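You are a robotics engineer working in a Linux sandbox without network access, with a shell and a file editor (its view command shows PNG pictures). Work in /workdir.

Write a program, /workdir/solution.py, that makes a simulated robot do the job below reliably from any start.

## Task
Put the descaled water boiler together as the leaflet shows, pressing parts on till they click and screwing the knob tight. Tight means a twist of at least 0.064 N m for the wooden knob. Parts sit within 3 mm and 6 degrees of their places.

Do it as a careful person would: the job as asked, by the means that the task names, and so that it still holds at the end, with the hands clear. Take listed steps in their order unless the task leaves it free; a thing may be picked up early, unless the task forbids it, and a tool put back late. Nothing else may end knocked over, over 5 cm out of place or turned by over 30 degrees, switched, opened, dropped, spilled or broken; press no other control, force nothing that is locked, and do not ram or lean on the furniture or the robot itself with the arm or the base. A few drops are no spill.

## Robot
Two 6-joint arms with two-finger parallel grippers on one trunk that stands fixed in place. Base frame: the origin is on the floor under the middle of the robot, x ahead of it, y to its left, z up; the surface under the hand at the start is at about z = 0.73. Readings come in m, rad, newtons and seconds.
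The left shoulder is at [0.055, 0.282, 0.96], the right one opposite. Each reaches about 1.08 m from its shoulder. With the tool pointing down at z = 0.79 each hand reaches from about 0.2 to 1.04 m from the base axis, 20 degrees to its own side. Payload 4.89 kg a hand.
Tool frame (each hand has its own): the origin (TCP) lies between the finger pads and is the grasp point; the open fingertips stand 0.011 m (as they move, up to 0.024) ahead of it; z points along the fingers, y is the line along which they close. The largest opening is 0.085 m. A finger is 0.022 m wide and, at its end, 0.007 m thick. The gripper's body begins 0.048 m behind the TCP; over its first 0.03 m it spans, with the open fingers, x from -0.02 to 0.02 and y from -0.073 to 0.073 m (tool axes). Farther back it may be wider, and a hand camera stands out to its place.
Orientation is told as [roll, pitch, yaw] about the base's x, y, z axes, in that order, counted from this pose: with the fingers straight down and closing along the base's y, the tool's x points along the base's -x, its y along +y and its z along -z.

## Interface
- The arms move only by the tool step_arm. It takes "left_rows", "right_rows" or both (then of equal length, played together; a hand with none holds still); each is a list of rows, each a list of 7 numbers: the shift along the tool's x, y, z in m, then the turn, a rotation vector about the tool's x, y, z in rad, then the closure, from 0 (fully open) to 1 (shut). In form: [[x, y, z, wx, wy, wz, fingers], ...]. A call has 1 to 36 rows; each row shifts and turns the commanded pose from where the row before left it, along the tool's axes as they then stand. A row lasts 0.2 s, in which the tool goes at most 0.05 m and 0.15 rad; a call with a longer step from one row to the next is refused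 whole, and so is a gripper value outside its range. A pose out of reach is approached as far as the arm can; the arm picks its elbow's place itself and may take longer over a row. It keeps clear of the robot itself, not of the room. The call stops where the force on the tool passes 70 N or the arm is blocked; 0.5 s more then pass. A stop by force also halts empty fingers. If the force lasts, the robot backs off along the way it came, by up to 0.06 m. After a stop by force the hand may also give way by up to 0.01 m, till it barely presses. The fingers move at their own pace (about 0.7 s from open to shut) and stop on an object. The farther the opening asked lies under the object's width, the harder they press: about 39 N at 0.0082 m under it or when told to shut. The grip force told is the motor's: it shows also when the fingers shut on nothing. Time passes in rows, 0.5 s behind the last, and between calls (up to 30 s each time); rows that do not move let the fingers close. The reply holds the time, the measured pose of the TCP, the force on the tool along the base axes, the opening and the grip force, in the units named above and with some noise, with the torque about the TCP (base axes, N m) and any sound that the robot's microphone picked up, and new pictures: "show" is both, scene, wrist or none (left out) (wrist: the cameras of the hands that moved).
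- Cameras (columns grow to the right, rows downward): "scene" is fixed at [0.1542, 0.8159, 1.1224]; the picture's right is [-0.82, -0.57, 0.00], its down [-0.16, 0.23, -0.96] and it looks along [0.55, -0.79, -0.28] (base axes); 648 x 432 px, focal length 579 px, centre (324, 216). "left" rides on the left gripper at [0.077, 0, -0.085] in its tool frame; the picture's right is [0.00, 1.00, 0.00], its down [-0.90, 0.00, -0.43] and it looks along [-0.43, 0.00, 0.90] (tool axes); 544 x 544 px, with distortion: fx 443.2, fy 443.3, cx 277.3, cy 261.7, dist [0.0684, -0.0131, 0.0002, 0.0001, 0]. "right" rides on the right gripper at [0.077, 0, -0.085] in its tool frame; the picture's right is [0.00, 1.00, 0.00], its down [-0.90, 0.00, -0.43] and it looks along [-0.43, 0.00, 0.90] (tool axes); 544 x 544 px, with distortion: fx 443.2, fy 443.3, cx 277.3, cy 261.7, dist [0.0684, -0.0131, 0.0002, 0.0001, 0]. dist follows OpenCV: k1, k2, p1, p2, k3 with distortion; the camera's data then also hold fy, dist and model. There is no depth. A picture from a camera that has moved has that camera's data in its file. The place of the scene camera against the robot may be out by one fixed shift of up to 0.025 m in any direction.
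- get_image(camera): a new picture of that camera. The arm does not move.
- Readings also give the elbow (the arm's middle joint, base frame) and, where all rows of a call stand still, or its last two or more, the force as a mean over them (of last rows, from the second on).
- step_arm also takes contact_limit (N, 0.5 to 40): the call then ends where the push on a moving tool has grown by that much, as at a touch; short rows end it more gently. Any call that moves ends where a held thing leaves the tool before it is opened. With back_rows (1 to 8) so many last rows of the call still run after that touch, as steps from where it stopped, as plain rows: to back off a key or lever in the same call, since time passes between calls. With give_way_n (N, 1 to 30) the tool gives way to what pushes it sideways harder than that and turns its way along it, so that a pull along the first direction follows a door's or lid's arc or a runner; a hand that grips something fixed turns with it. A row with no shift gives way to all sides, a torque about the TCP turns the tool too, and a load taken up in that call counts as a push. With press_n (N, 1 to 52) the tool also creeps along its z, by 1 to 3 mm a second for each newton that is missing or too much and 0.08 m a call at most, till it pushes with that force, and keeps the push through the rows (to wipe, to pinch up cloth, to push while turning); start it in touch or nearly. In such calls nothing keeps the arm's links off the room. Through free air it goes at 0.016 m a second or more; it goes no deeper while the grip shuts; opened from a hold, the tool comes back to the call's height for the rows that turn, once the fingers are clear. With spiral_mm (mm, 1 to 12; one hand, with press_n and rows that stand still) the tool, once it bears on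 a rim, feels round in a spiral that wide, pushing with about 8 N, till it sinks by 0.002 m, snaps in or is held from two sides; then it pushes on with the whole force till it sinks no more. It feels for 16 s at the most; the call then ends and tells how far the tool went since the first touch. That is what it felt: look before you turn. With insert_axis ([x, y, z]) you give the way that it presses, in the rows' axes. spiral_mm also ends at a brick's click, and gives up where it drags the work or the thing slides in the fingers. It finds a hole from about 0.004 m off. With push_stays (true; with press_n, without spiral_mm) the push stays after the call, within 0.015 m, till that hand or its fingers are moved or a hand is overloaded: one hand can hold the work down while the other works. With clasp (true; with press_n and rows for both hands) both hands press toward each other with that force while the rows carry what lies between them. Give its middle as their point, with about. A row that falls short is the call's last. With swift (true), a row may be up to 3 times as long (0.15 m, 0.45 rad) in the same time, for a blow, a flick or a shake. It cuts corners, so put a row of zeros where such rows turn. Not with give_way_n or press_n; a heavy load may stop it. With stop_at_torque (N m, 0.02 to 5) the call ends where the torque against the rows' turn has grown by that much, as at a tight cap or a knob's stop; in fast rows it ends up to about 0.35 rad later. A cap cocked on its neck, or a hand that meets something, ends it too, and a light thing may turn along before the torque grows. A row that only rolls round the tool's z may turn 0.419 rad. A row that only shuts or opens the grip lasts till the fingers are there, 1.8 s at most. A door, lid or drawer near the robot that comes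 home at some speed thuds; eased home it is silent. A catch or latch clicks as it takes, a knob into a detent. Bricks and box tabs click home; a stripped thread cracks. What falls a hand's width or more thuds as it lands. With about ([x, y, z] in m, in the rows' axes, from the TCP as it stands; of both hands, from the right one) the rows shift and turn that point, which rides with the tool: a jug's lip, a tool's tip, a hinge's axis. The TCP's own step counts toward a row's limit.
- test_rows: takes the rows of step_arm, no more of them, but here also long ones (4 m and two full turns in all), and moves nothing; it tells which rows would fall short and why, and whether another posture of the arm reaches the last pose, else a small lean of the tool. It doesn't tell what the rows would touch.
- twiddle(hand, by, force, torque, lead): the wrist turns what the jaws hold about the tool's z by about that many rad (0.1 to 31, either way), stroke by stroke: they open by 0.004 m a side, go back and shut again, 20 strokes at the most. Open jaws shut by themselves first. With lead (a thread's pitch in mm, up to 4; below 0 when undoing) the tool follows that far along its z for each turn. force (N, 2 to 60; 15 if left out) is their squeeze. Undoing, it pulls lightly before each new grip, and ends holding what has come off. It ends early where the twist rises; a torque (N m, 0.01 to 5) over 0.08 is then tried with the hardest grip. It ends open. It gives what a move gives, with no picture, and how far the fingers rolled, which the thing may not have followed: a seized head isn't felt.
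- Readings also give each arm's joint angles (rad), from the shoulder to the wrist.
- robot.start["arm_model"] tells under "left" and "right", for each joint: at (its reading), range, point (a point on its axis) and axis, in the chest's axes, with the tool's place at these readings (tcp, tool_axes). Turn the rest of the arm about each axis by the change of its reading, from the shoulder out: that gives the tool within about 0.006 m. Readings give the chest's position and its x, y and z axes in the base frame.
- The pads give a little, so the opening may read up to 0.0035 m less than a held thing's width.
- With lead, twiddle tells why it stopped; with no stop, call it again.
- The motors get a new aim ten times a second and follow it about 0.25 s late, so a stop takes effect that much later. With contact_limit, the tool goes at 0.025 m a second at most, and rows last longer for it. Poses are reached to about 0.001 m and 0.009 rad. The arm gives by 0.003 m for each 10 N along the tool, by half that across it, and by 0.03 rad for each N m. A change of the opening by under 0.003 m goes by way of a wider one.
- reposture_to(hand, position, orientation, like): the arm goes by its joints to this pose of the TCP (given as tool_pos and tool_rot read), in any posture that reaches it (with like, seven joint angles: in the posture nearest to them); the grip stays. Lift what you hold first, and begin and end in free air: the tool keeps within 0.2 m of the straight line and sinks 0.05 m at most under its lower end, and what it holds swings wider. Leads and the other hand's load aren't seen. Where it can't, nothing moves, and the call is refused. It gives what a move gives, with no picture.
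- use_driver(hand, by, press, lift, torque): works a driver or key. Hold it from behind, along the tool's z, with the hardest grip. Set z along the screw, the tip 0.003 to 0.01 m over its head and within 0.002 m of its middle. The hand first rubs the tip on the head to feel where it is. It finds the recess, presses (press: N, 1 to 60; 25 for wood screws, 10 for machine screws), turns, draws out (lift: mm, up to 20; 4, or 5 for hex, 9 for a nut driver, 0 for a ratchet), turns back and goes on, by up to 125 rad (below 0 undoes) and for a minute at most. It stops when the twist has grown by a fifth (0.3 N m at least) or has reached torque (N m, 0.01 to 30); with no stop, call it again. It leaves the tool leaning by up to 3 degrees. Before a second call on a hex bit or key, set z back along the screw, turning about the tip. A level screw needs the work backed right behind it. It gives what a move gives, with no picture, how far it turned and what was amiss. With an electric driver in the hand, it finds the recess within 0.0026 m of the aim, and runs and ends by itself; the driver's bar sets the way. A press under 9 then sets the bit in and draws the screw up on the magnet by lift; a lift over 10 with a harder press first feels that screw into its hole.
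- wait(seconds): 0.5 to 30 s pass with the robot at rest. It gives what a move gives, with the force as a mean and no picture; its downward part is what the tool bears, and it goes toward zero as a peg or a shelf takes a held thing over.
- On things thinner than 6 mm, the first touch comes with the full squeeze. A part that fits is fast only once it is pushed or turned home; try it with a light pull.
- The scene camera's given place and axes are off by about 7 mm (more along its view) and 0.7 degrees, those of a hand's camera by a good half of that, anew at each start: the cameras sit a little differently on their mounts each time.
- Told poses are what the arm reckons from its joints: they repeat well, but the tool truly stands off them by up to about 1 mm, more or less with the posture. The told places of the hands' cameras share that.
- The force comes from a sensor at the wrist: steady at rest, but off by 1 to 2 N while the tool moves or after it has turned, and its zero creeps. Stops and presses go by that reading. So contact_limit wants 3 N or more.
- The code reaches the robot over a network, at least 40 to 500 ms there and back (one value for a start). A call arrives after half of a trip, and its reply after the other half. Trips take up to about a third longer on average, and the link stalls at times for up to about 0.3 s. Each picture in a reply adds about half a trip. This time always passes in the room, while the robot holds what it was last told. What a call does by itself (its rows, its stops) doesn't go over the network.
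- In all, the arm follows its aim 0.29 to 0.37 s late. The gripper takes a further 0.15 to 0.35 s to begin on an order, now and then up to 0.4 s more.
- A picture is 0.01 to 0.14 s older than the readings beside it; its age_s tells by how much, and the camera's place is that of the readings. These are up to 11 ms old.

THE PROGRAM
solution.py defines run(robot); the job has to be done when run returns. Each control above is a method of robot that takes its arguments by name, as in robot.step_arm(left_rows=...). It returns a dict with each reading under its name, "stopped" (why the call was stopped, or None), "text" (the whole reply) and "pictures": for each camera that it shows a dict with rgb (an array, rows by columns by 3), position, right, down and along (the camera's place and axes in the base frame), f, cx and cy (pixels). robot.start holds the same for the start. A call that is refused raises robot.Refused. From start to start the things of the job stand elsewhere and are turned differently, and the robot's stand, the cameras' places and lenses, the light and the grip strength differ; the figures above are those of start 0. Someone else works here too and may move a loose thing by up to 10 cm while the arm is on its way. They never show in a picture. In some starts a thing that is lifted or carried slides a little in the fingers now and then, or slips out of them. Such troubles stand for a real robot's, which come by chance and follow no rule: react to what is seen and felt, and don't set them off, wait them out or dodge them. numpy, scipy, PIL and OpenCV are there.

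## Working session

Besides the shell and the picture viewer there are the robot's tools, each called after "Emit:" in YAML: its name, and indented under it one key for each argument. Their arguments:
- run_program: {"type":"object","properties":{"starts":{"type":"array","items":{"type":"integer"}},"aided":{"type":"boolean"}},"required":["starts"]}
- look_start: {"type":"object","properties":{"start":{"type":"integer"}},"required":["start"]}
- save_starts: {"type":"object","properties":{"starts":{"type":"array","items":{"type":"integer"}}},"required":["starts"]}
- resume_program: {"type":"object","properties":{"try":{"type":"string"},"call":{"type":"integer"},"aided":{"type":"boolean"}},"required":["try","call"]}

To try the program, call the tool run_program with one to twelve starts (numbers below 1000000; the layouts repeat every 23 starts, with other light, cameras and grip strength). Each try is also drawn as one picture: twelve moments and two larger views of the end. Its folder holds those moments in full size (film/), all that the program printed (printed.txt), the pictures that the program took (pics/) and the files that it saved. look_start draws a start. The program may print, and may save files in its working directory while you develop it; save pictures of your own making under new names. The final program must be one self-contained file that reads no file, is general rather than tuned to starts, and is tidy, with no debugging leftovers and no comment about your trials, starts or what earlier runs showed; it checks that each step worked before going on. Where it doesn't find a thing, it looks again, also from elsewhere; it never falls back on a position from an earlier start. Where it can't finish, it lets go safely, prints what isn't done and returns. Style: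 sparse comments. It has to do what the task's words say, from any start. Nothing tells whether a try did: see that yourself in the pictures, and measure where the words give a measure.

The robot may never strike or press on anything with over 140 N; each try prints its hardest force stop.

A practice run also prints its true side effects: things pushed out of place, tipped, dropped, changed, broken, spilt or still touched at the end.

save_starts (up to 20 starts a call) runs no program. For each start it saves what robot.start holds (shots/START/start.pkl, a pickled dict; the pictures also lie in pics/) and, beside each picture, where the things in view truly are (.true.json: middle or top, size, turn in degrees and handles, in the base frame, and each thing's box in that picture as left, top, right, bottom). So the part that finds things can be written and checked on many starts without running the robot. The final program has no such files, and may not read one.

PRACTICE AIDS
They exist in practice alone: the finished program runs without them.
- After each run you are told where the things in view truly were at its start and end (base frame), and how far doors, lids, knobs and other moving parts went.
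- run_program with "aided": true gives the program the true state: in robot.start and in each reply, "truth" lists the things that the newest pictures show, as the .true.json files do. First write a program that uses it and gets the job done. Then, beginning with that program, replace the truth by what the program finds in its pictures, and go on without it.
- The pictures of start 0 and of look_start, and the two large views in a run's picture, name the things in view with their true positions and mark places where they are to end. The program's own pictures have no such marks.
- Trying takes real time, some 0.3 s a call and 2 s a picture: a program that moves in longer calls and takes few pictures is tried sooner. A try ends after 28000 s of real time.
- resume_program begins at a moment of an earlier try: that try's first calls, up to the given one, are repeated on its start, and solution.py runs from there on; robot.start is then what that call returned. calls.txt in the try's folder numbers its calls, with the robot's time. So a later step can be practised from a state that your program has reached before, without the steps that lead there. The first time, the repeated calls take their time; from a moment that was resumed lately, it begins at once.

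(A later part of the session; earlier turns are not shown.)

```bash
cd /workdir && wc -l src/*.py && cat src/j_job.py
```

```text
   93 src/a_base.py
  172 src/b_shape.py
  144 src/c_parts.py
  125 src/d_view.py
  278 src/e_fit.py
  141 src/f_hand.py
   87 src/g_room.py
  170 src/h_grip.py
  252 src/i_bench.py
  415 src/j_job.py
 1877 total


# ---------------------------------------------------------------- the job

HOPS = [r * MM * level(2 * np.pi * i / n) for r, n in ((0, 1), (1.2, 6), (2.4, 10)) for i in range(n)]
TIGHT = 0.095


class Job(Bench):
    def listen(self):
        for hand in self.hands:
            hand.sounds = ""

    def snapped(self):
        return any(hand.sounds.rfind("snap") > hand.sounds.rfind("pop") for hand in self.hands)

    def awkwardness(self, body, ground):
        """How unhandy this place of the body is for the parts that are still to go on."""
        handle = apply(body, HANDLE.shape.corners)
        outline = apply(body, self.whole(BULK).corners)
        cost = 12 * ground.intrusion(handle)
        for kind, T in self.loose.items():
            bulk = np.vstack([outline, handle]) if KINDS.index(kind) > KINDS.index(HANDLE) else outline
            cost += 80 * max(0.045 - outside(bulk, apply(T, kind.shape.corners)).min(), 0)
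            if kind is HANDLE:
                up = np.sign(T[2, 1]) * Y
                tools = [pose((0.128, 0.013 * up[1], 0.09), frame(-up - Z, -up[1] * X))]
            else:
                top, lean = apply(kind.seat, kind.press) + 0.01 * Z, rot(-35 * DEG * Y * (kind is FILTER))
                tools = [pose(top, lean @ rot(Z * a) @ DOWN) for a in (0, np.pi)]
            cost += min(6, *(strain(hand.arm, body @ tool, ground) + 1.5 * (hand is not self.handiest(T[:3, 3]))
                             for hand in self.hands for tool in tools))
        return cost

    def arrange(self, effort):
        """Slides and turns the body to a handier place if that gains more than the effort."""
        ground = Ground(self.boards + self.parts(), self.far)
        limit = self.awkwardness(self.body, ground) - effort
        note('awkward', round(limit + effort, 2))  #DEV
        if limit < 1:
            return False
        pts = skin([piece / MM for piece in self.whole(BULK).pieces if piece[:, 2].min() < 0.11], 7) + 3 * MM * Z
        shifts = [0 * Z] + [r * level(a) for r in (0.04, 0.09) for a in np.arange(2, 7) * np.pi / 4]
        ways = []
        for shift, turn in itertools.product(shifts, np.arange(-6, 7) * np.pi / 6):
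            way = [shifted(self.body, t * shift) @ pose(R=rot(Z * t * turn)) for t in np.linspace(0, 1, 25)]
            if outside(self.table, way[-1][:3, 3]) < -0.1 and all(ground.room(apply(T, pts), ground.near) > 0 for T in way[2:]):
                cost = self.awkwardness(way[-1], ground) + 0.2 * abs(turn) + 6 * norm(shift)
                if cost < limit:
                    ways.append((-cost, (cost, way)))
        if LID in self.fitted:
            width, pinches = 0.0278, [pose(0.176 * Z, rot(Z * a) @ DOWN) for a in np.arange(8) * np.pi / 4]
        else:
            width, pinches = 0.004, [pose(0.0525 * level(a * DEG) + 0.149 * Z, frame(-Z, s * level(a * DEG)))
                                     for a in (-100, -65, 65, 100) for s in (-1, 1)]
        moves = []
        for (cost, way), hand, pinch in itertools.product(best(ways, 6), self.hands, pinches):
            tools = np.array(way) @ pinch
            cost += max(strain(hand.arm, tool, ground) for tool in tools[::6])
            if cost < np.inf and abs(np.diff(hand.arm.joints(tools)[:, 5])).max() < 1:
                moves.append((-cost, (hand, tools)))
        for hand, tools in best(moves):
            note('arrange', hand.side, show(self.body), show(tools[-1] @ inv(tools[0]) @ self.body))  #DEV
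            self.shift_body(hand, tools, width)
        return bool(moves)

    def shift_body(self, hand, tools, width):
        hand.opening, before = width + 0.02, self.body
        self.go(hand, shifted(tools[0], 0.07 * Z))
        if not self.track_body([hand.look()]) or norm((self.body - before)[:3, 3]) > 5 * MM:
            self.see_body(hand)
            raise Trouble("the body has moved")
        tools = self.body @ inv(before) @ tools
        if hand.move(shifted(tools[0], 0.03 * Z), tools[0], contact_limit=5):
            raise Trouble("the fingers met something at the body")
        hand.fingers(0)
        if abs(hand.gap - width) > 2.5 * MM + 0.05 * width:
            raise Trouble("the fingers missed the body")
        if not hand.move(*(shifted(tool, 0.01 * Z) for tool in tools), step=0.005, turn=0.08, contact_limit=12):
            hand.move(tools[-1], step=0.003)
        moved = hand.T @ inv(tools[0]) @ self.body
        self.body = pose((*moved[:2, 3], TABLE), rot(Z * heading(moved[:3, 0])))
        self.release(hand, Z, 0.02)
        self.see_body(hand)

    def plan(self, kind):
        ground, T = self.ground(kind), self.loose[kind]
        self.snags = []
        if kind is LID and T[2, 2] < 0:
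            plan = righting_plan(T, self.hands, ground, ground.open_spots(self.area))
        else:
            plan = direct_plan(kind, T, self.hands, ground, self.body)
        note('direct', kind.name, round(plan.cost, 2))  #DEV
        if plan.cost > 3:
            detour = detour_plan(kind, T, self.hands, ground, self.body, ground.open_spots(self.area))
            note('detour', round(detour.cost, 2), detour.hand and show(detour.goal))  #DEV
            plan = min(plan, detour, key=lambda p: p.cost)
        note('plan', plan.hand and (plan.hand.side, (plan.grip.hold[:3, 3] / MM).round(1), plan.grip.hold[:3, 2].round(2), plan.grip.tool[:3, 2].round(2), plan.grip.tool[:3, 0].round(2)))  #DEV
        return plan

    def pick(self, kind, hand, grip, score):
        hand.opening = grip.width + PLAY
        self.go(hand, shifted(grip.tool, 0.03 * way_out(grip.tool)))
        view = hand.look()
        T = refine(kind.shape, grip.part, [view], (3, 3, 0.01, 0.01, 0.01, 0.01 if kind.round else 1.5), (8, 5, 3, 2))
        note('hover', view.name, round(support(kind.shape, T, [view], self.boiler()), 2), ((T - grip.part)[:2, 3] / MM).round(1))  #DEV
        keep([view], kind.shape, T)  #DEV
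        if support(kind.shape, T, [view], self.boiler()) < 0.5 * score:
            raise Trouble(f"the {kind.name} has moved")
        tool = T @ grip.hold
        hand.move(shifted(tool, 0.025 * way_out(tool)), tool, contact_limit=5)
        if hand.T[2, 3] - tool[2, 3] > 2.5 * MM:
            self.snags = [(Shape(plain=finger_blocks(hand.gap)[::3]), shifted(hand.T, -0.03 * Z))]
            raise Trouble(f"the fingers met something at the {kind.name}")
        hand.fingers(0)
        if abs(hand.gap - grip.width) > 3.5 * MM:
            raise Trouble(f"the fingers missed the {kind.name}")
        off = inv(hand.T) @ tool
        hand.load = Load(kind, pose(off[:3, 3] * (1, 0, 1), rot(rotvec(off) * Y)) @ inv(grip.hold), grip.width, T)
        del self.loose[kind]
        hand.move(shifted(hand.aim, 0.035 * Z), step=0.012)

    def in_hand(self, hand, watcher):
        """Measures how the part sits in the fingers; the other hand's camera shows its lean better. Gives the view."""
        (shape, before), = hand.carried()
        view, at = watcher.look(), hand.T @ pose((0, 0, finger_tip(hand.gap) - 8 * MM))
        if watcher is not hand:
            view.screens += [(Shape(plain=finger_blocks(hand.gap) + palm_blocks()), hand.T), (shape, before)]
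        T = held_pose(shape, before, at, view, self.boiler(), watcher is not hand)
        D = inv(at) @ T @ inv(before) @ at  #DEV
        note('in hand' if watcher is hand else 'aside', view.name, round(support(shape, T, [view], self.boiler()), 2), (D[:3, 3] / MM).round(1), (rotvec(D) / DEG).round(1), against_truth(hand.load.kind, T))  #DEV
        keep([view], shape, T)  #DEV
        hand.load.held = inv(hand.T) @ T
        return view

    def release(self, hand, away, play=PLAY):
        hand.load = None
        hand.fingers(hand.gap + play)
        hand.move(shifted(hand.aim, 0.035 * away), step=0.012)

    def let_down(self, hand):
        """Lowers a part that leans on the lower finger, then tips that finger out from under it."""
        hand.load = None
        for opening in (0.03, 0.055, WIDE):
            hand.fingers(opening)
        tip = apply(hand.aim, (0, -np.sign(hand.aim[2, 1]) * WIDE / 2, finger_tip(WIDE)))
        steep = turned(hand.aim, 0.7 * swing(hand.aim[:3, 2], -Z), tip)
        back = shifted(steep, -0.025 * unit(hand.aim[:3, 2] * (1, 1, 0)))
        hand.move(steep, back, shifted(back, 0.04 * Z), step=0.006, turn=0.07)

    def put_down(self, hand, goal):
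        load = hand.load
        self.go(hand, shifted(goal @ inv(load.held), 0.02 * Z))
        self.in_hand(hand, hand)
        tool = goal @ inv(load.held)
        hand.move(shifted(tool, 0.012 * Z))
        hand.move(shifted(tool, -0.003 * Z), step=1.2 * MM, contact_limit=3)
        self.loose[load.kind] = goal
        if stacked(hand.T):
            self.let_down(hand)
        else:
            self.release(hand, Z)

    def present(self, hand, seat, doubtful):
        """Brings the part to just above its place, checking the body and the grip on the way."""
        load, kind = hand.load, hand.load.kind
        high, low = max(0.16 - apply(seat, kind.shape.corners)[:, 2].min(), kind.entry + 0.03), kind.entry + 0.011

        def tool(aside, up):
            T = self.body @ shifted(seat, (aside, 0, up)) @ inv(load.held)
            if not hand.arm.reaches(T) or stop_short(kind, seat @ inv(load.held), load.width) > kind.slack + 2 * MM:
                raise Trouble(f"the {kind.name} cannot go on as it is held")
            return T

        def look(watcher, enough):
            return self.track_body([self.in_hand(hand, watcher)], enough)

        for _ in range(3):
            watcher = hand
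            self.go(hand, tool(kind.aside, high))
            if kind is HANDLE:
                self.in_hand(hand, hand)
                there = not hand.move(tool(kind.aside, high), tool(kind.aside, low), contact_limit=4)
                watcher = self.onlooker(hand) if there else hand
                there = there and look(watcher, 0.2 if watcher is hand else 0.4)
            else:
                there = look(hand, 0.42)
                if there and doubtful:
                    self.in_hand(hand, self.onlooker(hand))
            if there and not hand.move(tool(kind.aside, low), tool(0, low), contact_limit=4) and look(watcher, 0.2):
                return
            self.withdraw(hand)
            doubtful |= there
            if not there:
                self.look_round()
        raise Trouble(f"the {kind.name} cannot be brought to its place")

    def withdraw(self, hand):
        """Takes the held part up and off the boiler."""
        kind = hand.load.kind
        self.park(self.other(hand))
        aside, off, up = (inv(self.body @ kind.seat) @ hand.T @ hand.load.held)[:3, 3]
        if np.hypot(aside, off) < 0.04:
            clear = shifted(hand.aim, max(kind.entry + 0.012 - up, 0) * Z)
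            hand.move(clear, shifted(clear, max(kind.aside - aside, 0) * self.body[:3, 0]), step=0.006)

    def insert(self, hand, seat):
        """Feels for the opening in small hops, which do not drag the boiler, and lets the part in."""
        load, kind = hand.load, hand.load.kind
        tool = self.body @ seat @ inv(load.held)
        short = max(stop_short(kind, seat @ inv(load.held), load.width), MM)
        depth, felt = min(8 * MM, kind.entry / 2, kind.entry - short - MM), []

        def height():
            return hand.T[2, 3] - tool[2, 3]

        def inside():
            return height() < max([kind.entry, *felt]) - depth or self.snapped()

        def hop(aside):
            above = shifted(tool, aside + max(hand.aim[2, 3] - tool[2, 3], max([kind.entry, *felt]) + 2.5 * MM) * Z)
            hand.move(shifted(hand.aim, (above - hand.aim)[2, 3] * Z), above, step=2 * MM)
            hand.move(shifted(tool, aside + short * Z), step=0.8 * MM, contact_limit=3 if kind is KNOB else 5)
            note('probe', (aside[:2] / MM).round(1), ((hand.T - tool)[:3, 3] / MM).round(1), 'short', round(short / MM, 1), hand.sounds)  #DEV
            felt.append(height())
            return felt[-1] < felt[0] - 1.5 * MM if kind is KNOB else inside()

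        if kind is KNOB:  # the first touch, off the hole, gives the height of the stud's end
            return any(hop(aside) for aside in [5 * MM * tool[:3, 1], *HOPS])
        for aside in HOPS:
            if hop(aside):
                return True
            if np.ptp(felt) > 1.2 * MM:
                if felt[-1] == min(felt) or not hop(HOPS[np.argmin(felt)]):
                    hand.move(hand.aim, press_n=6, spiral_mm=2, insert_axis=(-hand.aim[2, :3]).tolist())
                    note('spiral', ((hand.T - tool)[:3, 3] / MM).round(1), hand.sounds)  #DEV
                return inside()
        return False

    def secure(self, hand, seat):
        """Makes sure that the part will stay when it is let go."""
        load, kind = hand.load, hand.load.kind
        if kind is FILTER:  # in the rails it cannot move sideways or toward the boiler's middle
            start, resistance = hand.aim, 0
            for way in np.array([X + Y, X - Y, 0 * X]) @ self.body[:3, :3].T:
                hand.move(*[shifted(start, 2 * MM * way)] * 4, step=1.2 * MM)
                resistance -= hand.force @ way
            note('rails', np.round(resistance, 1))  #DEV
            return resistance > 3.5
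        if kind is KNOB:
            room = hand.arm.high[5] - hand.arm.flip[1] * hand.arm.joints(hand.T)[5]
            hand.move(hand.aim @ pose(R=rot(Z * min(room, 2))), press_n=4)
        elif kind in (TUBE, LID) and stop_short(kind, seat @ inv(load.held), load.width) < 0:
            return self.push(kind, hand, (self.body @ seat @ inv(load.held))[2, 3])
        return True

    def push(self, kind, hand, home):
        """Presses down, harder each time, till the part is in; the tool is then at about the height home."""
        for force in (8, 20, 38):
            if self.snapped() or hand.T[2, 3] < home - 3 * MM:
                break
            hand.move(shifted(hand.aim, (home - hand.aim[2, 3] - (2 + 0.5 * force) * MM) * Z), step=1.2 * MM, contact_limit=force)
            note('push', force, round((hand.T[2, 3] - home) / MM, 1), hand.sounds)  #DEV
            if kind is FILTER and hand.stopped and abs(hand.T[2, 3] - home) < 1.5 * MM:  # it has no catch
                return True
        return self.snapped()

    def come_over(self, kind, top):
        """Brings a hand over a part that stands in its place; gives the hand and its pose at top in the body's frame."""
        ground = self.ground()
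        hand, tool = min(((hand, pose(top, rot(Z * a) @ DOWN)) for hand in self.hands for a in (0, np.pi)),
                         key=lambda way: strain(way[0].arm, self.body @ way[1], ground) + norm((way[0].T - self.body)[:3, 3]))
        hand.opening = 0.04
        self.go(hand, shifted(self.body @ tool, (kind.entry + 0.025) * Z))
        self.check_body(kind, hand)
        return hand, tool

    def check_body(self, kind, hand):
        view = hand.look()
        view.screens.append((kind.shape, self.body @ kind.seat))
        if not self.track_body([view], 0.4):
            self.back_off()
            self.look_round()
            raise Trouble("the body has moved")
        T = refine(kind.shape, self.body @ kind.seat, [view], (0.2, 0.2, 5, 0.5, 0.5, 0.5), (12, 8, 5, 3, 2), self.boiler())  #DEV
        note('sits', view.name, round(support(kind.shape, T, [view], self.boiler()), 2), ((inv(self.body @ kind.seat) @ T)[:3, 3] / MM).round(1), against_truth(kind, T))  #DEV
        keep([view], kind.shape, T, self.boiler())  #DEV

    def press(self, kind):
        """Presses a part home with the shut fingertips."""
        hand, tool = self.come_over(kind, apply(kind.seat, kind.press) + finger_tip(0) * Z)
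        tool = self.body @ tool
        hand.fingers(0)
        hand.move(shifted(tool, (kind.entry + 5 * MM) * Z), shifted(tool, 5 * MM * Z), contact_limit=4)
        done = self.push(kind, hand, tool[2, 3])
        hand.move(shifted(hand.aim, 0.04 * Z))
        return done

    def twist(self, hand):
        """Turns the knob a little further and gives the twist that this takes."""
        hand.fingers(0)
        held = []
        for _ in range(3):
            hand.move(hand.aim @ pose(R=rot(Z * 0.025)), turn=0.025)
            held.append(hand.torque[2])
        free = []
        for _ in range(3):
            hand.fingers(0.04)
            free.append(hand.torque[2])
        note('twist', held, free, hand.sounds)  #DEV
        return np.mean(held) - np.mean(free)

    def screw(self):
        hand, tool = self.come_over(KNOB, (0.172 + finger_tip(0.03)) * Z)
        rolled = 0
        while rolled < 70:
            goal = pose((self.body @ tool)[:3, 3], rot(swing(hand.aim[:3, 2], -Z)) @ hand.aim[:3, :3])
            if hand.move(shifted(goal, (hand.aim - goal)[2, 3] * Z), goal, contact_limit=4):
                break
            hand.read(reply := self.robot.twiddle(hand=hand.side, by=12.5, lead=0.9, force=15, torque=0.08))
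            note('twiddle', (hand.T[:3, 3] - self.body[:3, 3]) / MM, hand.stopped, hand.reply.get('fingers rolled'), hand.sounds)  #DEV
            hand.aim, rolled = hand.T, rolled + max(abs(reply["fingers rolled"]), 3)
            if "nothing" in hand.stopped:
                break
            for _ in range(8 if hand.stopped else 0):
                twist = self.twist(hand)
                if twist > TIGHT:
                    self.release(hand, Z)
                    return True
                if twist < 0.03:
                    break
            self.check_body(KNOB, hand)
        return False

    def put_on(self, hand, seat):
        """Sets the held part into its place and lets go; gives whether it is home already."""
        kind = hand.load.kind
        for doubtful in (False, True):
            self.present(hand, seat, doubtful)
            self.listen()
            if self.insert(hand, seat) and self.secure(hand, seat):
                self.standing = kind
                self.release(hand, -hand.T[:3, 2])
                return kind is not KNOB and self.snapped()
            self.withdraw(hand)
        raise Trouble(f"the {kind.name} does not go in")

    def fetch(self, kind):
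        """Brings a loose part a step nearer to its place; gives whether it is home."""
        self.listen()
        score = self.see_part(kind)
        plan, aboard = self.plan(kind), self.aboard(kind)
        if plan.cost > 4 and not aboard and self.arrange(1 if plan.cost > 12 else 2):
            return False
        if plan.hand is None:
            off = inv(self.body @ kind.seat) @ self.loose[kind]
            if not aboard or norm(off[:2, 3]) > 4 * MM or off[2, 2] < 0.95:
                raise Trouble(f"there is no way to take the {kind.name}")
            self.standing = kind
            del self.loose[kind]
            return False
        plan.hand.arm.tried.append(plan.grip.tool)
        self.pick(kind, plan.hand, plan.grip, score)
        return (self.put_on if plan.direct else self.put_down)(plan.hand, plan.goal)

    def attempt(self, kind):
        home = self.standing is None and self.fetch(kind)
        if self.standing and not home:
            home = self.screw() if kind is KNOB else self.press(kind)
        placed, self.standing = self.standing, None
        if home:
            self.fitted.append(kind)
            for hand in self.hands:
                hand.arm.tried = []
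        elif placed:
            raise Trouble(f"the {kind.name} did not go home")

    def back_off(self):
        """Lays down what is held and lifts the hands."""
        for hand in self.hands:
            if hand.load:
                with contextlib.suppress(Trouble, self.robot.Refused):
                    self.withdraw(hand)
                    self.put_down(hand, hand.load.origin)
            if hand.T[2, 3] < 0.95 or hand.load:
                self.release(hand, way_out(hand.T))

    def persist(self, step, done, tries):
        for _ in range(tries):
            try:
                step()
                if done():
                    return
            except (Trouble, ValueError, self.robot.Refused) as trouble:
                print(f"trying again: {trouble}")
                note('TROUBLE', trouble)  #DEV
                self.back_off()
        raise Lost("too many tries")


def run(robot):
    job = Job(robot)
    try:
        job.persist(job.first_look, lambda: True, 3)
        with contextlib.suppress(Lost):
            job.persist(lambda: job.arrange(2), lambda: True, 3)
        for kind in KINDS:
            job.persist(lambda: job.attempt(kind), lambda: kind in job.fitted, 10)
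    except Lost as reason:
        print(f"giving up: {reason}; not fitted:", ", ".join(kind.name for kind in KINDS if kind not in job.fitted))
        note('LOST', reason)  #DEV
        job.back_off()
    with contextlib.suppress(Lost):
        job.persist(lambda: job.park(*job.hands), lambda: True, 2)
    verdict(job)  #DEV
```

```bash
cd /workdir && cat src/a_base.py src/c_parts.py src/f_hand.py
```

```text
"""Puts the water boiler together: filter, steam tube, handle, switch cover, lamp lens, lid, knob."""
import contextlib
import functools
import itertools

import cv2
import numpy as np
from scipy import ndimage
from scipy.spatial import ConvexHull
from scipy.spatial.transform import Rotation

MM = 1e-3
DEG = np.pi / 180
X, Y, Z = np.eye(3)
DOWN = np.diag([-1.0, 1.0, -1.0])
TABLE = 0.73
BOARD_TOP = TABLE + 8 * MM
WIDE = 0.085


class Trouble(Exception):
    """A step did not work out; it can be tried again."""


class Lost(Exception):
    """The job cannot be finished."""


# ---------------------------------------------------------------- poses

def unit(v):
    v = np.asarray(v, float)
    return v / np.maximum(np.linalg.norm(v, axis=-1, keepdims=True), 1e-12)


def norm(v):
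    return np.linalg.norm(v, axis=-1)


def rot(vec):
    return cv2.Rodrigues(np.asarray(vec, float))[0]


def rotvec(R):
    return Rotation.from_matrix(R[:3, :3]).as_rotvec()


def pose(p=(0, 0, 0), R=None):
    T = np.eye(4)
    T[:3, 3] = p
    if R is not None:
        T[:3, :3] = R
    return T


def inv(T):
    return pose(-T[:3, :3].T @ T[:3, 3], T[:3, :3].T)


def apply(T, pts):
    return np.asarray(pts, float) @ T[:3, :3].T + T[:3, 3]


def shifted(T, d):
    return pose(T[:3, 3] + d, T[:3, :3])


def turned(T, vec, about):
    R = rot(vec)
    return pose(R @ (T[:3, 3] - about) + about, R @ T[:3, :3])


def frame(z, y):
    z = unit(z)
    y = unit(y - z * np.dot(y, z))
    return np.column_stack([np.cross(y, z), y, z])


def swing(a, b):
    """The shortest turn that takes direction a to b, as a rotation vector."""
    a, b = unit(a), unit(b)
    axis = np.cross(a, b)
    if norm(axis) < 1e-9 and a @ b < 0:
        return np.pi * unit(np.cross(a, X if abs(a[0]) < 0.9 else Y))
    return unit(axis) * np.arctan2(norm(axis), a @ b)


def heading(v):
    return np.arctan2(v[1], v[0])


def level(a):
    return np.array([np.cos(a), np.sin(a), 0.0])


def body_shape():
    blocks = [box((54, 81.8), (-10.7, 10.7), (104.5, 122)), box((61, 81.8), (-10.7, 10.7), (9, 30))]
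    lines = [rectangle((67.55, 76.45), (-6.4, 6.4), z) for z in (30, 122)]
    lines.append([(-49, 21.5, 139.2), (-79.2, 0, 139.2), (-49, -21.5, 139.2)])
    for s in (-1, 1):
        blocks.append(box((-47.8, -34.1), (13.9 * s, 22.5 * s), (58, 107.8)))
        lines += [[(x, 13.9 * s, 60), (x, 13.9 * s, 106)] for x in (-41.3, -37.3)]
    return Shape(blocks, [(0, WALL)], lines, [(0, 61.2, 22.5), (30, 2.6, 35.2)], [RIM],
                 [[(-78, 0, 138.5), (-52, 19, 138.5), (-52, -19, 138.5), (-56, 0, 105)]], gap=1.5)


def filter_shape():
    plate = [(x, s * y, z) for x in (-1.75, 1.75) for s in (-1, 1) for y, z in ((18, 65.6), (18, 2.2), (15.8, 0))]
    mesh = [[(x, y, z) for y, z, _ in rectangle((-14.1, 14.1), (6.6, 46.9), 0)] for x in (-1.75, 1.75)]
    return Shape([plate, box((1.75, 20), (-7, 7), (49.7, 62))], lines=mesh)


def handle_shape():
    sides = [[(61, 122.2), (61, 140), (119.2, 140), (119.2, 122.2)],
             [(119.2, 140), (127.1, 140), (134.9, 132.5), (138.8, 117.5), (119.2, 110)],
             [(138.8, 117.5), (119.2, 110), (135.8, 54.5), (118.4, 62)],
             [(135.8, 54.5), (118.4, 62), (116.9, 30.2), (105.5, 44.7)],
             [(116.9, 30.2), (105.5, 44.7), (66.7, 30.2), (66.7, 44.7)]]
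    pegs = [box((68.1, 75.9), (-5.8, 5.8), zs) for zs in ((107.6, 122.2), (13.2, 30.2))]
    return Shape([slab(s, 12) for s in sides] + pegs, lines=[rectangle((93.7, 116.3), (-6.3, 6.3), 140)],
                 rings=[(75.7, 4, 140)], gap=1.5)


def turned_shape(profile, rings, gap=1.2):
    return Shape(lathes=[(0, [(0, profile[0][1]), *profile, (0, profile[-1][1])])], rings=[(0, r, z) for r, z in rings],
                 gap=gap, smooth=True)


def board_shape(holders, **marks):
    return Shape([box((-135, 135), (-145, 145), (0, 8)), *holders], gap=3, **marks)


def finger_tip(gap):
    """How far the fingertips stand ahead of the TCP at this opening."""
    return np.sqrt(0.05715 ** 2 - (gap / 2 - 0.0049) ** 2) - 0.0326


def pad_shape(gap):
    z, lines, plain = finger_tip(gap) / MM + 0.15, [], []
    for s in (-1, 1):
        inner, seam, outer = (s * (gap / MM / 2 + d) for d in (-0.05, 1.5, 6.55))
        lines += [[(11, seam, z - 4), (11, seam, z - 37.4), (11, outer, z - 37.4), (11, outer, z - 4)],
                  [(7, inner, z), (-7, inner, z)], [(-11, inner, z - 4), (-11, inner, z - 37.4)],
                  [(9.6, inner, z - 1.4), (9.6, outer, z - 1.4)]]
        plain.append(box((-11, 11), (inner, outer), (z - 37.4, z - 4)))
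    return Shape(lines=lines, plain=plain, gap=0.9)


def finger_blocks(gap):
    y, z = gap / MM / 2, finger_tip(gap) / MM
    link = [(x, v, w) for half, v, w in ((14, y + 1, z - 36), (14, y + 33, z - 41), (20, 8, -70), (14, 64 + y / 4, -72))
            for x in (-half, half)]
    finger = [box((-11, 11), (y, y + 6.8), (z - 38, z)), box((-8, 8), (y + 6, y + 13), (z - 38, z - 6.5)), np.array(link)]
    return finger + [block * (1, -1, 1) for block in finger]


def palm_blocks():
    barrel = np.vstack([ring(0, 40, z, 10)[0] for z in (-102, -200)])
    camera = slab([(63, -95), (89, -84), (99, -105), (75, -116), (30, -135)], 16)
    return [box((-20, 20), (-38, 38), (-102, -48)), box((-20, 20), (-75, 75), (-93, -70)),
            box((-56, -30), (-20, 20), (-120, -83)), barrel, camera]


class Side:
    """A place to grip a part: its middle, the closing line, the width, and the half sizes of the bearing patch."""

    def __init__(self, middle, across, width, half, up=Z, cost=0):
        self.T, self.width, self.cost = pose(np.array(middle) * MM, frame(up, across)), width * MM, cost
        xs, zs = (np.linspace(-h, h, min(2 * int(h) + 1, 15)) for h in half)
        self.patch = box(xs, [0], zs) * MM


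class Kind:
    """A part, in mm and degrees.

    seat: its place in the body's frame; it meets that place entry higher up, coming in from aside.
    spins: how many turns about its z look alike; rests: the sides it can lie on, handiest first.
    floor, lean: the lowest level of the fingers and the greatest lean of the tool while it goes on.
    press: where the fingertips press it home; slack: how high over its seat it may be let go.
    drop: how far the fingers may reach under it when it is laid down; clarity: how well its edges show.
    tint: log(red / green), log(blue / green), their leeway, and whether it is lighter or darker than its ground.
    """

    def __init__(self, name, shape, seat, entry, spins, rests, sides, floor, lean, tint, press,
                 slack=0, aside=0, drop=-1, clarity=1):
        self.name, self.shape, self.seat = name, shape, pose(np.array(seat) * MM)
        self.spins = [pose(R=rot(Z * 2 * np.pi * i / spins)) for i in range(spins)]
        self.round = spins > 2
        self.rests, self.sides, self.tint, self.clarity = unit(rests), sides, tint, clarity
        self.entry, self.aside, self.floor, self.lean = entry * MM, aside * MM, floor * MM, lean * DEG
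        self.press, self.slack, self.drop = np.array(press) * MM, slack * MM, drop * MM
        self.size = np.median(np.ptp(shape.corners, axis=0))


WALL = [(0, 12), (63.6, 12), (63.6, 22.5), (61.1, 22.5), (54.5, 127), (53, 128.9), (51.5, 128), (59, 24), (0, 24)]
RIM = (51.4, 138.1, 2.3)
BODY = body_shape()
ROUND = Shape(lathes=[(0, WALL)], rings=[(0, 61.2, 22.5)], hoops=[RIM], gap=1.5)
BULK = Shape(lathes=[(0, [(0, 0), (64, 0), (64, 23), (61, 23), (58, 70), (55, 141), (0, 141)])],
             plain=[block / MM for block in BODY.blocks])
LID_BOARD = board_shape([box((-96, -44), (-9, 9), (8, 28))], lines=[rectangle((-88.6, -51.4), (-2.4, 2.4), 28)],
                        plain=[box((-74.5, -65.5), (-93.5, -84.5), (8, 26))])
HANDLE_BOARD = board_shape([box((-83, -57), (-88, -52), (8, 16)), box((39, 61), (-81, -59), (8, 16))],
                           lines=[rectangle((-76.3, -63.7), (-81.3, -58.7), 16)])
PEG = np.array([-70, -89, 8]) * MM

FILTER = Kind("scale filter", filter_shape(), seat=(-39.3, 0, 62), entry=46, spins=1,
              rests=[(0.93, 0, -0.36), -X, (0.52, 0.85, 0), (0.52, -0.85, 0)],
              sides=[Side((0, 0, 55), Y, 36, (0, 10)), Side((13, 0, 56), Y, 14, (6, 5), cost=0.3),
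                     Side((0, 0, 32.8), Z, 65.6, (15, 0), X, 0.5)],
              floor=44, lean=50, tint=(-0.45, 0.38, 0.25, 0), press=(5.3, 0, 65.6), slack=38, drop=6)
TUBE = Kind("steam tube", turned_shape([(6.8, 0), (6.8, 103)], [(6.8, 0), (6.8, 103), (4.2, 103)]),
            seat=(30, 0, 23), entry=13, spins=24, rests=[-Z, X], sides=[Side((0, 0, 94), Y, 13.6, (0, 8))],
            floor=84, lean=5, tint=(0, -0.08, 0.16, 1), press=(0, 0, 103))
HANDLE = Kind("handle", handle_shape(), seat=(0, 0, 0), entry=18, aside=28, spins=1, rests=[Y, -Y],
              sides=[Side((127.8, 0, 82), X, 19.5, (11, 11), (0.03, 0, 1)), Side((98, 0, 131.1), Z, 17.8, (11, 11), X, 1)],
              floor=40, lean=50, tint=(-0.03, 0, 0.25, -1), press=(72, 0, 140), clarity=0.92)
COVER = Kind("switch cover", Shape([box((-13, 13), (-7.9, 7.9), (9.5, 18.5)), box((-10.8, 10.8), (-5.6, 5.6), (0.2, 9.5))]),
             seat=(105, 0, 131), entry=9, spins=2, rests=[-Z, Y, X, Z],
             sides=[Side((0, 0, 14), Y, 16.8, (12, 4)), Side((0, 0, 14), X, 26.4, (7, 4), cost=0.2)],
             floor=7, lean=60, tint=(-0.03, 0, 0.16, 1), press=(0, 0, 19), slack=3.5, clarity=0.83)
LENS = Kind("lamp lens", turned_shape([(3, 0), (3.5, 1), (3.5, 8), (6.6, 8), (6.6, 17.8), (5, 19.1), (2.5, 20)],
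                                      [(3, 0), (6.6, 8)], 1),
            seat=(75.7, 0, 132), entry=8, spins=24, rests=[-Z, X, Z], sides=[Side((0, 0, 13.2), Y, 14, (0, 4))],
            floor=6, lean=60, tint=(0.8, -0.95, 0.45, 0), press=(0, 0, 20), slack=3.5)
LID = Kind("lid", turned_shape([(44.7, 7), (44.7, 0), (47, 0), (49.5, 3.5), (49.5, 7), (53.7, 7), (53.7, 11.2), (35, 17),
                                (13.9, 18), (13.9, 28), (2.5, 28), (2.5, 36.6)],
                               [(44.7, 0), (53.7, 7), (53.7, 11.2), (13.9, 18), (13.9, 28), (2.5, 36.6)]),
           seat=(0, 0, 133), entry=7, spins=24, rests=[-Z, (0.445, 0, 0.896)],
           sides=[Side((0, 0, 23), Y, 27.8, (0, 4)), Side((0, 46.7, 3), Y, 5.5, (8, 2), cost=4)],
           floor=19, lean=5, tint=(-0.03, 0, 0.25, -1), press=(0, 0, 36.6))
KNOB = Kind("knob", turned_shape([(9.8, 0), (10, 2), (14.7, 10), (14.7, 21.5), (14.1, 22.6)], [(2.9, 0), (14.1, 22.6)]),
            seat=(0, 0, 161), entry=9, spins=24, rests=[-Z, X, Z, (0.87, 0, -0.49)],
            sides=[Side((0, 0, 15.7), Y, 29.6, (0, 5))],
            floor=8, lean=5, tint=(0.34, -0.52, 0.16, 0), press=(0, 0, 22.6))
KINDS = [FILTER, TUBE, HANDLE, COVER, LENS, LID, KNOB]
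SMALL = [COVER, LENS, KNOB]


# ---------------------------------------------------------------- arms

class Arm:
    """Closed-form kinematics in the elbow-up posture; the left arm is the right one mirrored."""

    def __init__(self, start, side):
        model = start["arm_model"][side]
        joints = [0, 1, 3, 4, 5, 6]
        point, axis = np.array(model["point"])[joints], np.array(model["axis"])[joints]
        self.flip = np.array([1.0, -1.0 if side == "left" else 1.0, 1.0])
        self.base = point[0] + start["chest position"]
        self.upper, self.fore = (norm(np.cross(point[i + 1] - point[i], axis[1])) for i in (1, 2))
        self.aside = abs((point[4] - point[0]) @ axis[1])
        self.wrist = abs((point[5] - point[3]) @ axis[4])
        self.tool = abs((model["tcp"] - point[4]) @ axis[5])
        self.low, self.high = np.array(model["range"])[joints].T + [[0.12], [-0.12]]
        self.low[[1, 2, 3, 4]] = -0.55, 0.4, 0.0, 0.5
        self.high[[0, 3, 4]] = 1.0, 3.8, 2.52
        self.tried = []

    def joints(self, T):
        p, x, z = (T[..., :3, 3] - self.base) * self.flip, T[..., :3, 0] * self.flip, T[..., :3, 2] * self.flip
        w = p - self.tool * z
        q1 = np.arctan2(w[..., 1], w[..., 0]) - np.arcsin(np.minimum(self.aside / norm(w[..., :2]), 1))
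        ahead = np.stack([np.cos(q1), np.sin(q1), 0 * q1], -1)
        side = np.cross(Z, ahead)
        link = unit(np.cross(z, side))
        w = w - self.wrist * link
        r, h = (w * ahead).sum(-1), w[..., 2]
        q3 = np.arccos(np.clip((r * r + h * h - self.upper ** 2 - self.fore ** 2) / (2 * self.upper * self.fore), -1, 1))
        q2 = np.arctan2(r, h) - np.arctan2(self.fore * np.sin(q3), self.upper + self.fore * np.cos(q3))
        q4 = q2 + q3 + np.arctan2(link[..., 2], (link * ahead).sum(-1))
        q5 = np.arccos(np.clip((z * side).sum(-1), -1, 1))
        q6 = np.arctan2((np.cross(x, link) * z).sum(-1), -(link * x).sum(-1))
        return np.stack([q1, q2, q3, q4, q5, q6], -1)

    def reaches(self, T):
        """Whether the pose is within the joints' limits and has not been tried twice in vain."""
        q = self.joints(T)
        tries = sum((norm((T - U)[..., :2, 3]) < 0.035) & (abs(T - U)[..., :3].max((-2, -1)) < 0.2) for U in self.tried)
        return ((q > self.low) & (q < self.high)).all(-1) & (tries < 2)

    def chain(self, q):
        """Elbow, forearm's end, the two wrist joints and the tool's pose."""
        ahead = level(q[0])
        side = np.cross(Z, ahead)
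        pitch = q[3] - q[1] - q[2]
        link = ahead * np.cos(pitch) + Z * np.sin(pitch)
        z = side * np.cos(q[4]) + np.cross(side, link) * np.sin(q[4])
        x = rot(z * q[5]) @ -link
        steps = [self.upper * (ahead * np.sin(q[1]) + Z * np.cos(q[1])),
                 self.fore * (ahead * np.sin(q[1] + q[2]) + Z * np.cos(q[1] + q[2])),
                 self.aside * side, self.wrist * link, self.tool * z]
        pts = self.base + np.cumsum(steps, 0) * self.flip
        x, z = x * self.flip, z * self.flip
        return pts[:4], pose(pts[4], np.column_stack([x, np.cross(z, x), z]))


class Load:
    """A part in a hand: its pose in the tool's frame, and where it was taken from."""

    def __init__(self, kind, held, width, origin):
        self.kind, self.held, self.width, self.origin = kind, held, width, origin


class Hand:
    def __init__(self, robot, side):
        self.robot, self.side = robot, side
        self.arm = Arm(robot.start, side)
        self.home = pose((0.4, 0.54 if side == "left" else -0.54, 1.08), DOWN)
        self.mount = Mount()
        self.sounds, self.load = "", None
        self.read(robot.start)
        self.aim, self.opening = self.T, WIDE
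        self.camera = inv(self.T) @ View(robot.start["pictures"][side], self.mount).told

    def read(self, reply):
        R = Rotation.from_euler("xyz", reply[self.side + "_tool_rot"]).as_matrix() @ DOWN
        self.T = pose(reply[self.side + "_tool_pos"], R)
        self.force = np.array(reply[self.side + "_wrist_force"])
        self.torque = np.array(reply[self.side + "_ft_torque"])
        self.gap = reply[self.side + "_finger_gap"]
        self.stopped = reply["stopped"] or ""
        self.sounds += str(reply.get("heard") or "")
        self.reply = reply  #DEV

    def rows(self, targets, step=0.048, turn=0.145):
        closure = np.clip(1 - self.opening / WIDE, 0, 1)
        rows, T = [], self.aim
        for target in targets:
            d, w = target[:3, 3] - T[:3, 3], rotvec(inv(T) @ target)
            n = int(np.ceil(max(norm(d) / step, norm(w) / turn, 1)))
            rows += [[*(d @ T[:3, :3] @ rot(w * i / n) / n), *(w / n), closure] for i in range(n)]
            T = target
        return np.array(rows).tolist()

    def arrive(self, target):
        """Keeps track of the commanded pose, round which the measured one scatters."""
        if self.stopped:
            way = unit(target[:3, 3] - self.aim[:3, 3])
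            target = shifted(target, way * (way @ (self.T - target)[:3, 3]))
        off, twist = (self.T - target)[:3, 3], rotvec(inv(target) @ self.T)
        share = 0.4 if norm(off) < 2 * MM and norm(twist) < 0.015 else 1
        self.aim = shifted(target, share * off) @ pose(R=rot(share * twist))

    def move(self, *targets, step=0.048, turn=0.145, **options):
        """Gives why the move was stopped, if it was."""
        rows = self.rows(targets, step, turn)
        for i in range(0, len(rows), 36):
            self.read(self.robot.step_arm(**{self.side + "_rows": rows[i:i + 36]}, **options))
            if self.stopped:
                break
        log_move(self, targets[-1], rows, options)  #DEV
        self.arrive(targets[-1])
        if "press_n" in options:
            self.aim = self.T if self.stopped else shifted(self.T, -0.4 * MM * options["press_n"] * Z)
        if self.load and ("left the tool" in self.stopped or self.gap < 0.3 * self.load.width):
            name, self.load = self.load.kind.name, None
            raise Trouble(f"the {name} slipped out of the fingers")
        return self.stopped

    def fingers(self, opening):
        self.opening = min(opening, WIDE)
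        self.move(self.aim)

    def bulk(self):
        gaps = sorted((round(self.gap, 3), round(self.opening or self.gap, 3)))
        load = [apply(self.load.held, self.load.kind.shape.corners)] if self.load else []
        return np.vstack([*gripper_points(*gaps), *load])

    def carried(self):
        return [(self.load.kind.shape, self.T @ self.load.held)] if self.load else []

    def look(self):
        view = View(self.robot.get_image(camera=self.side)["pictures"][self.side], self.mount)
        view.tool, view.gap, view.told = self.T, self.gap, self.T @ self.camera
        view.between_fingers(self.T, self.gap)
        view.screens += self.carried()
        return view
```

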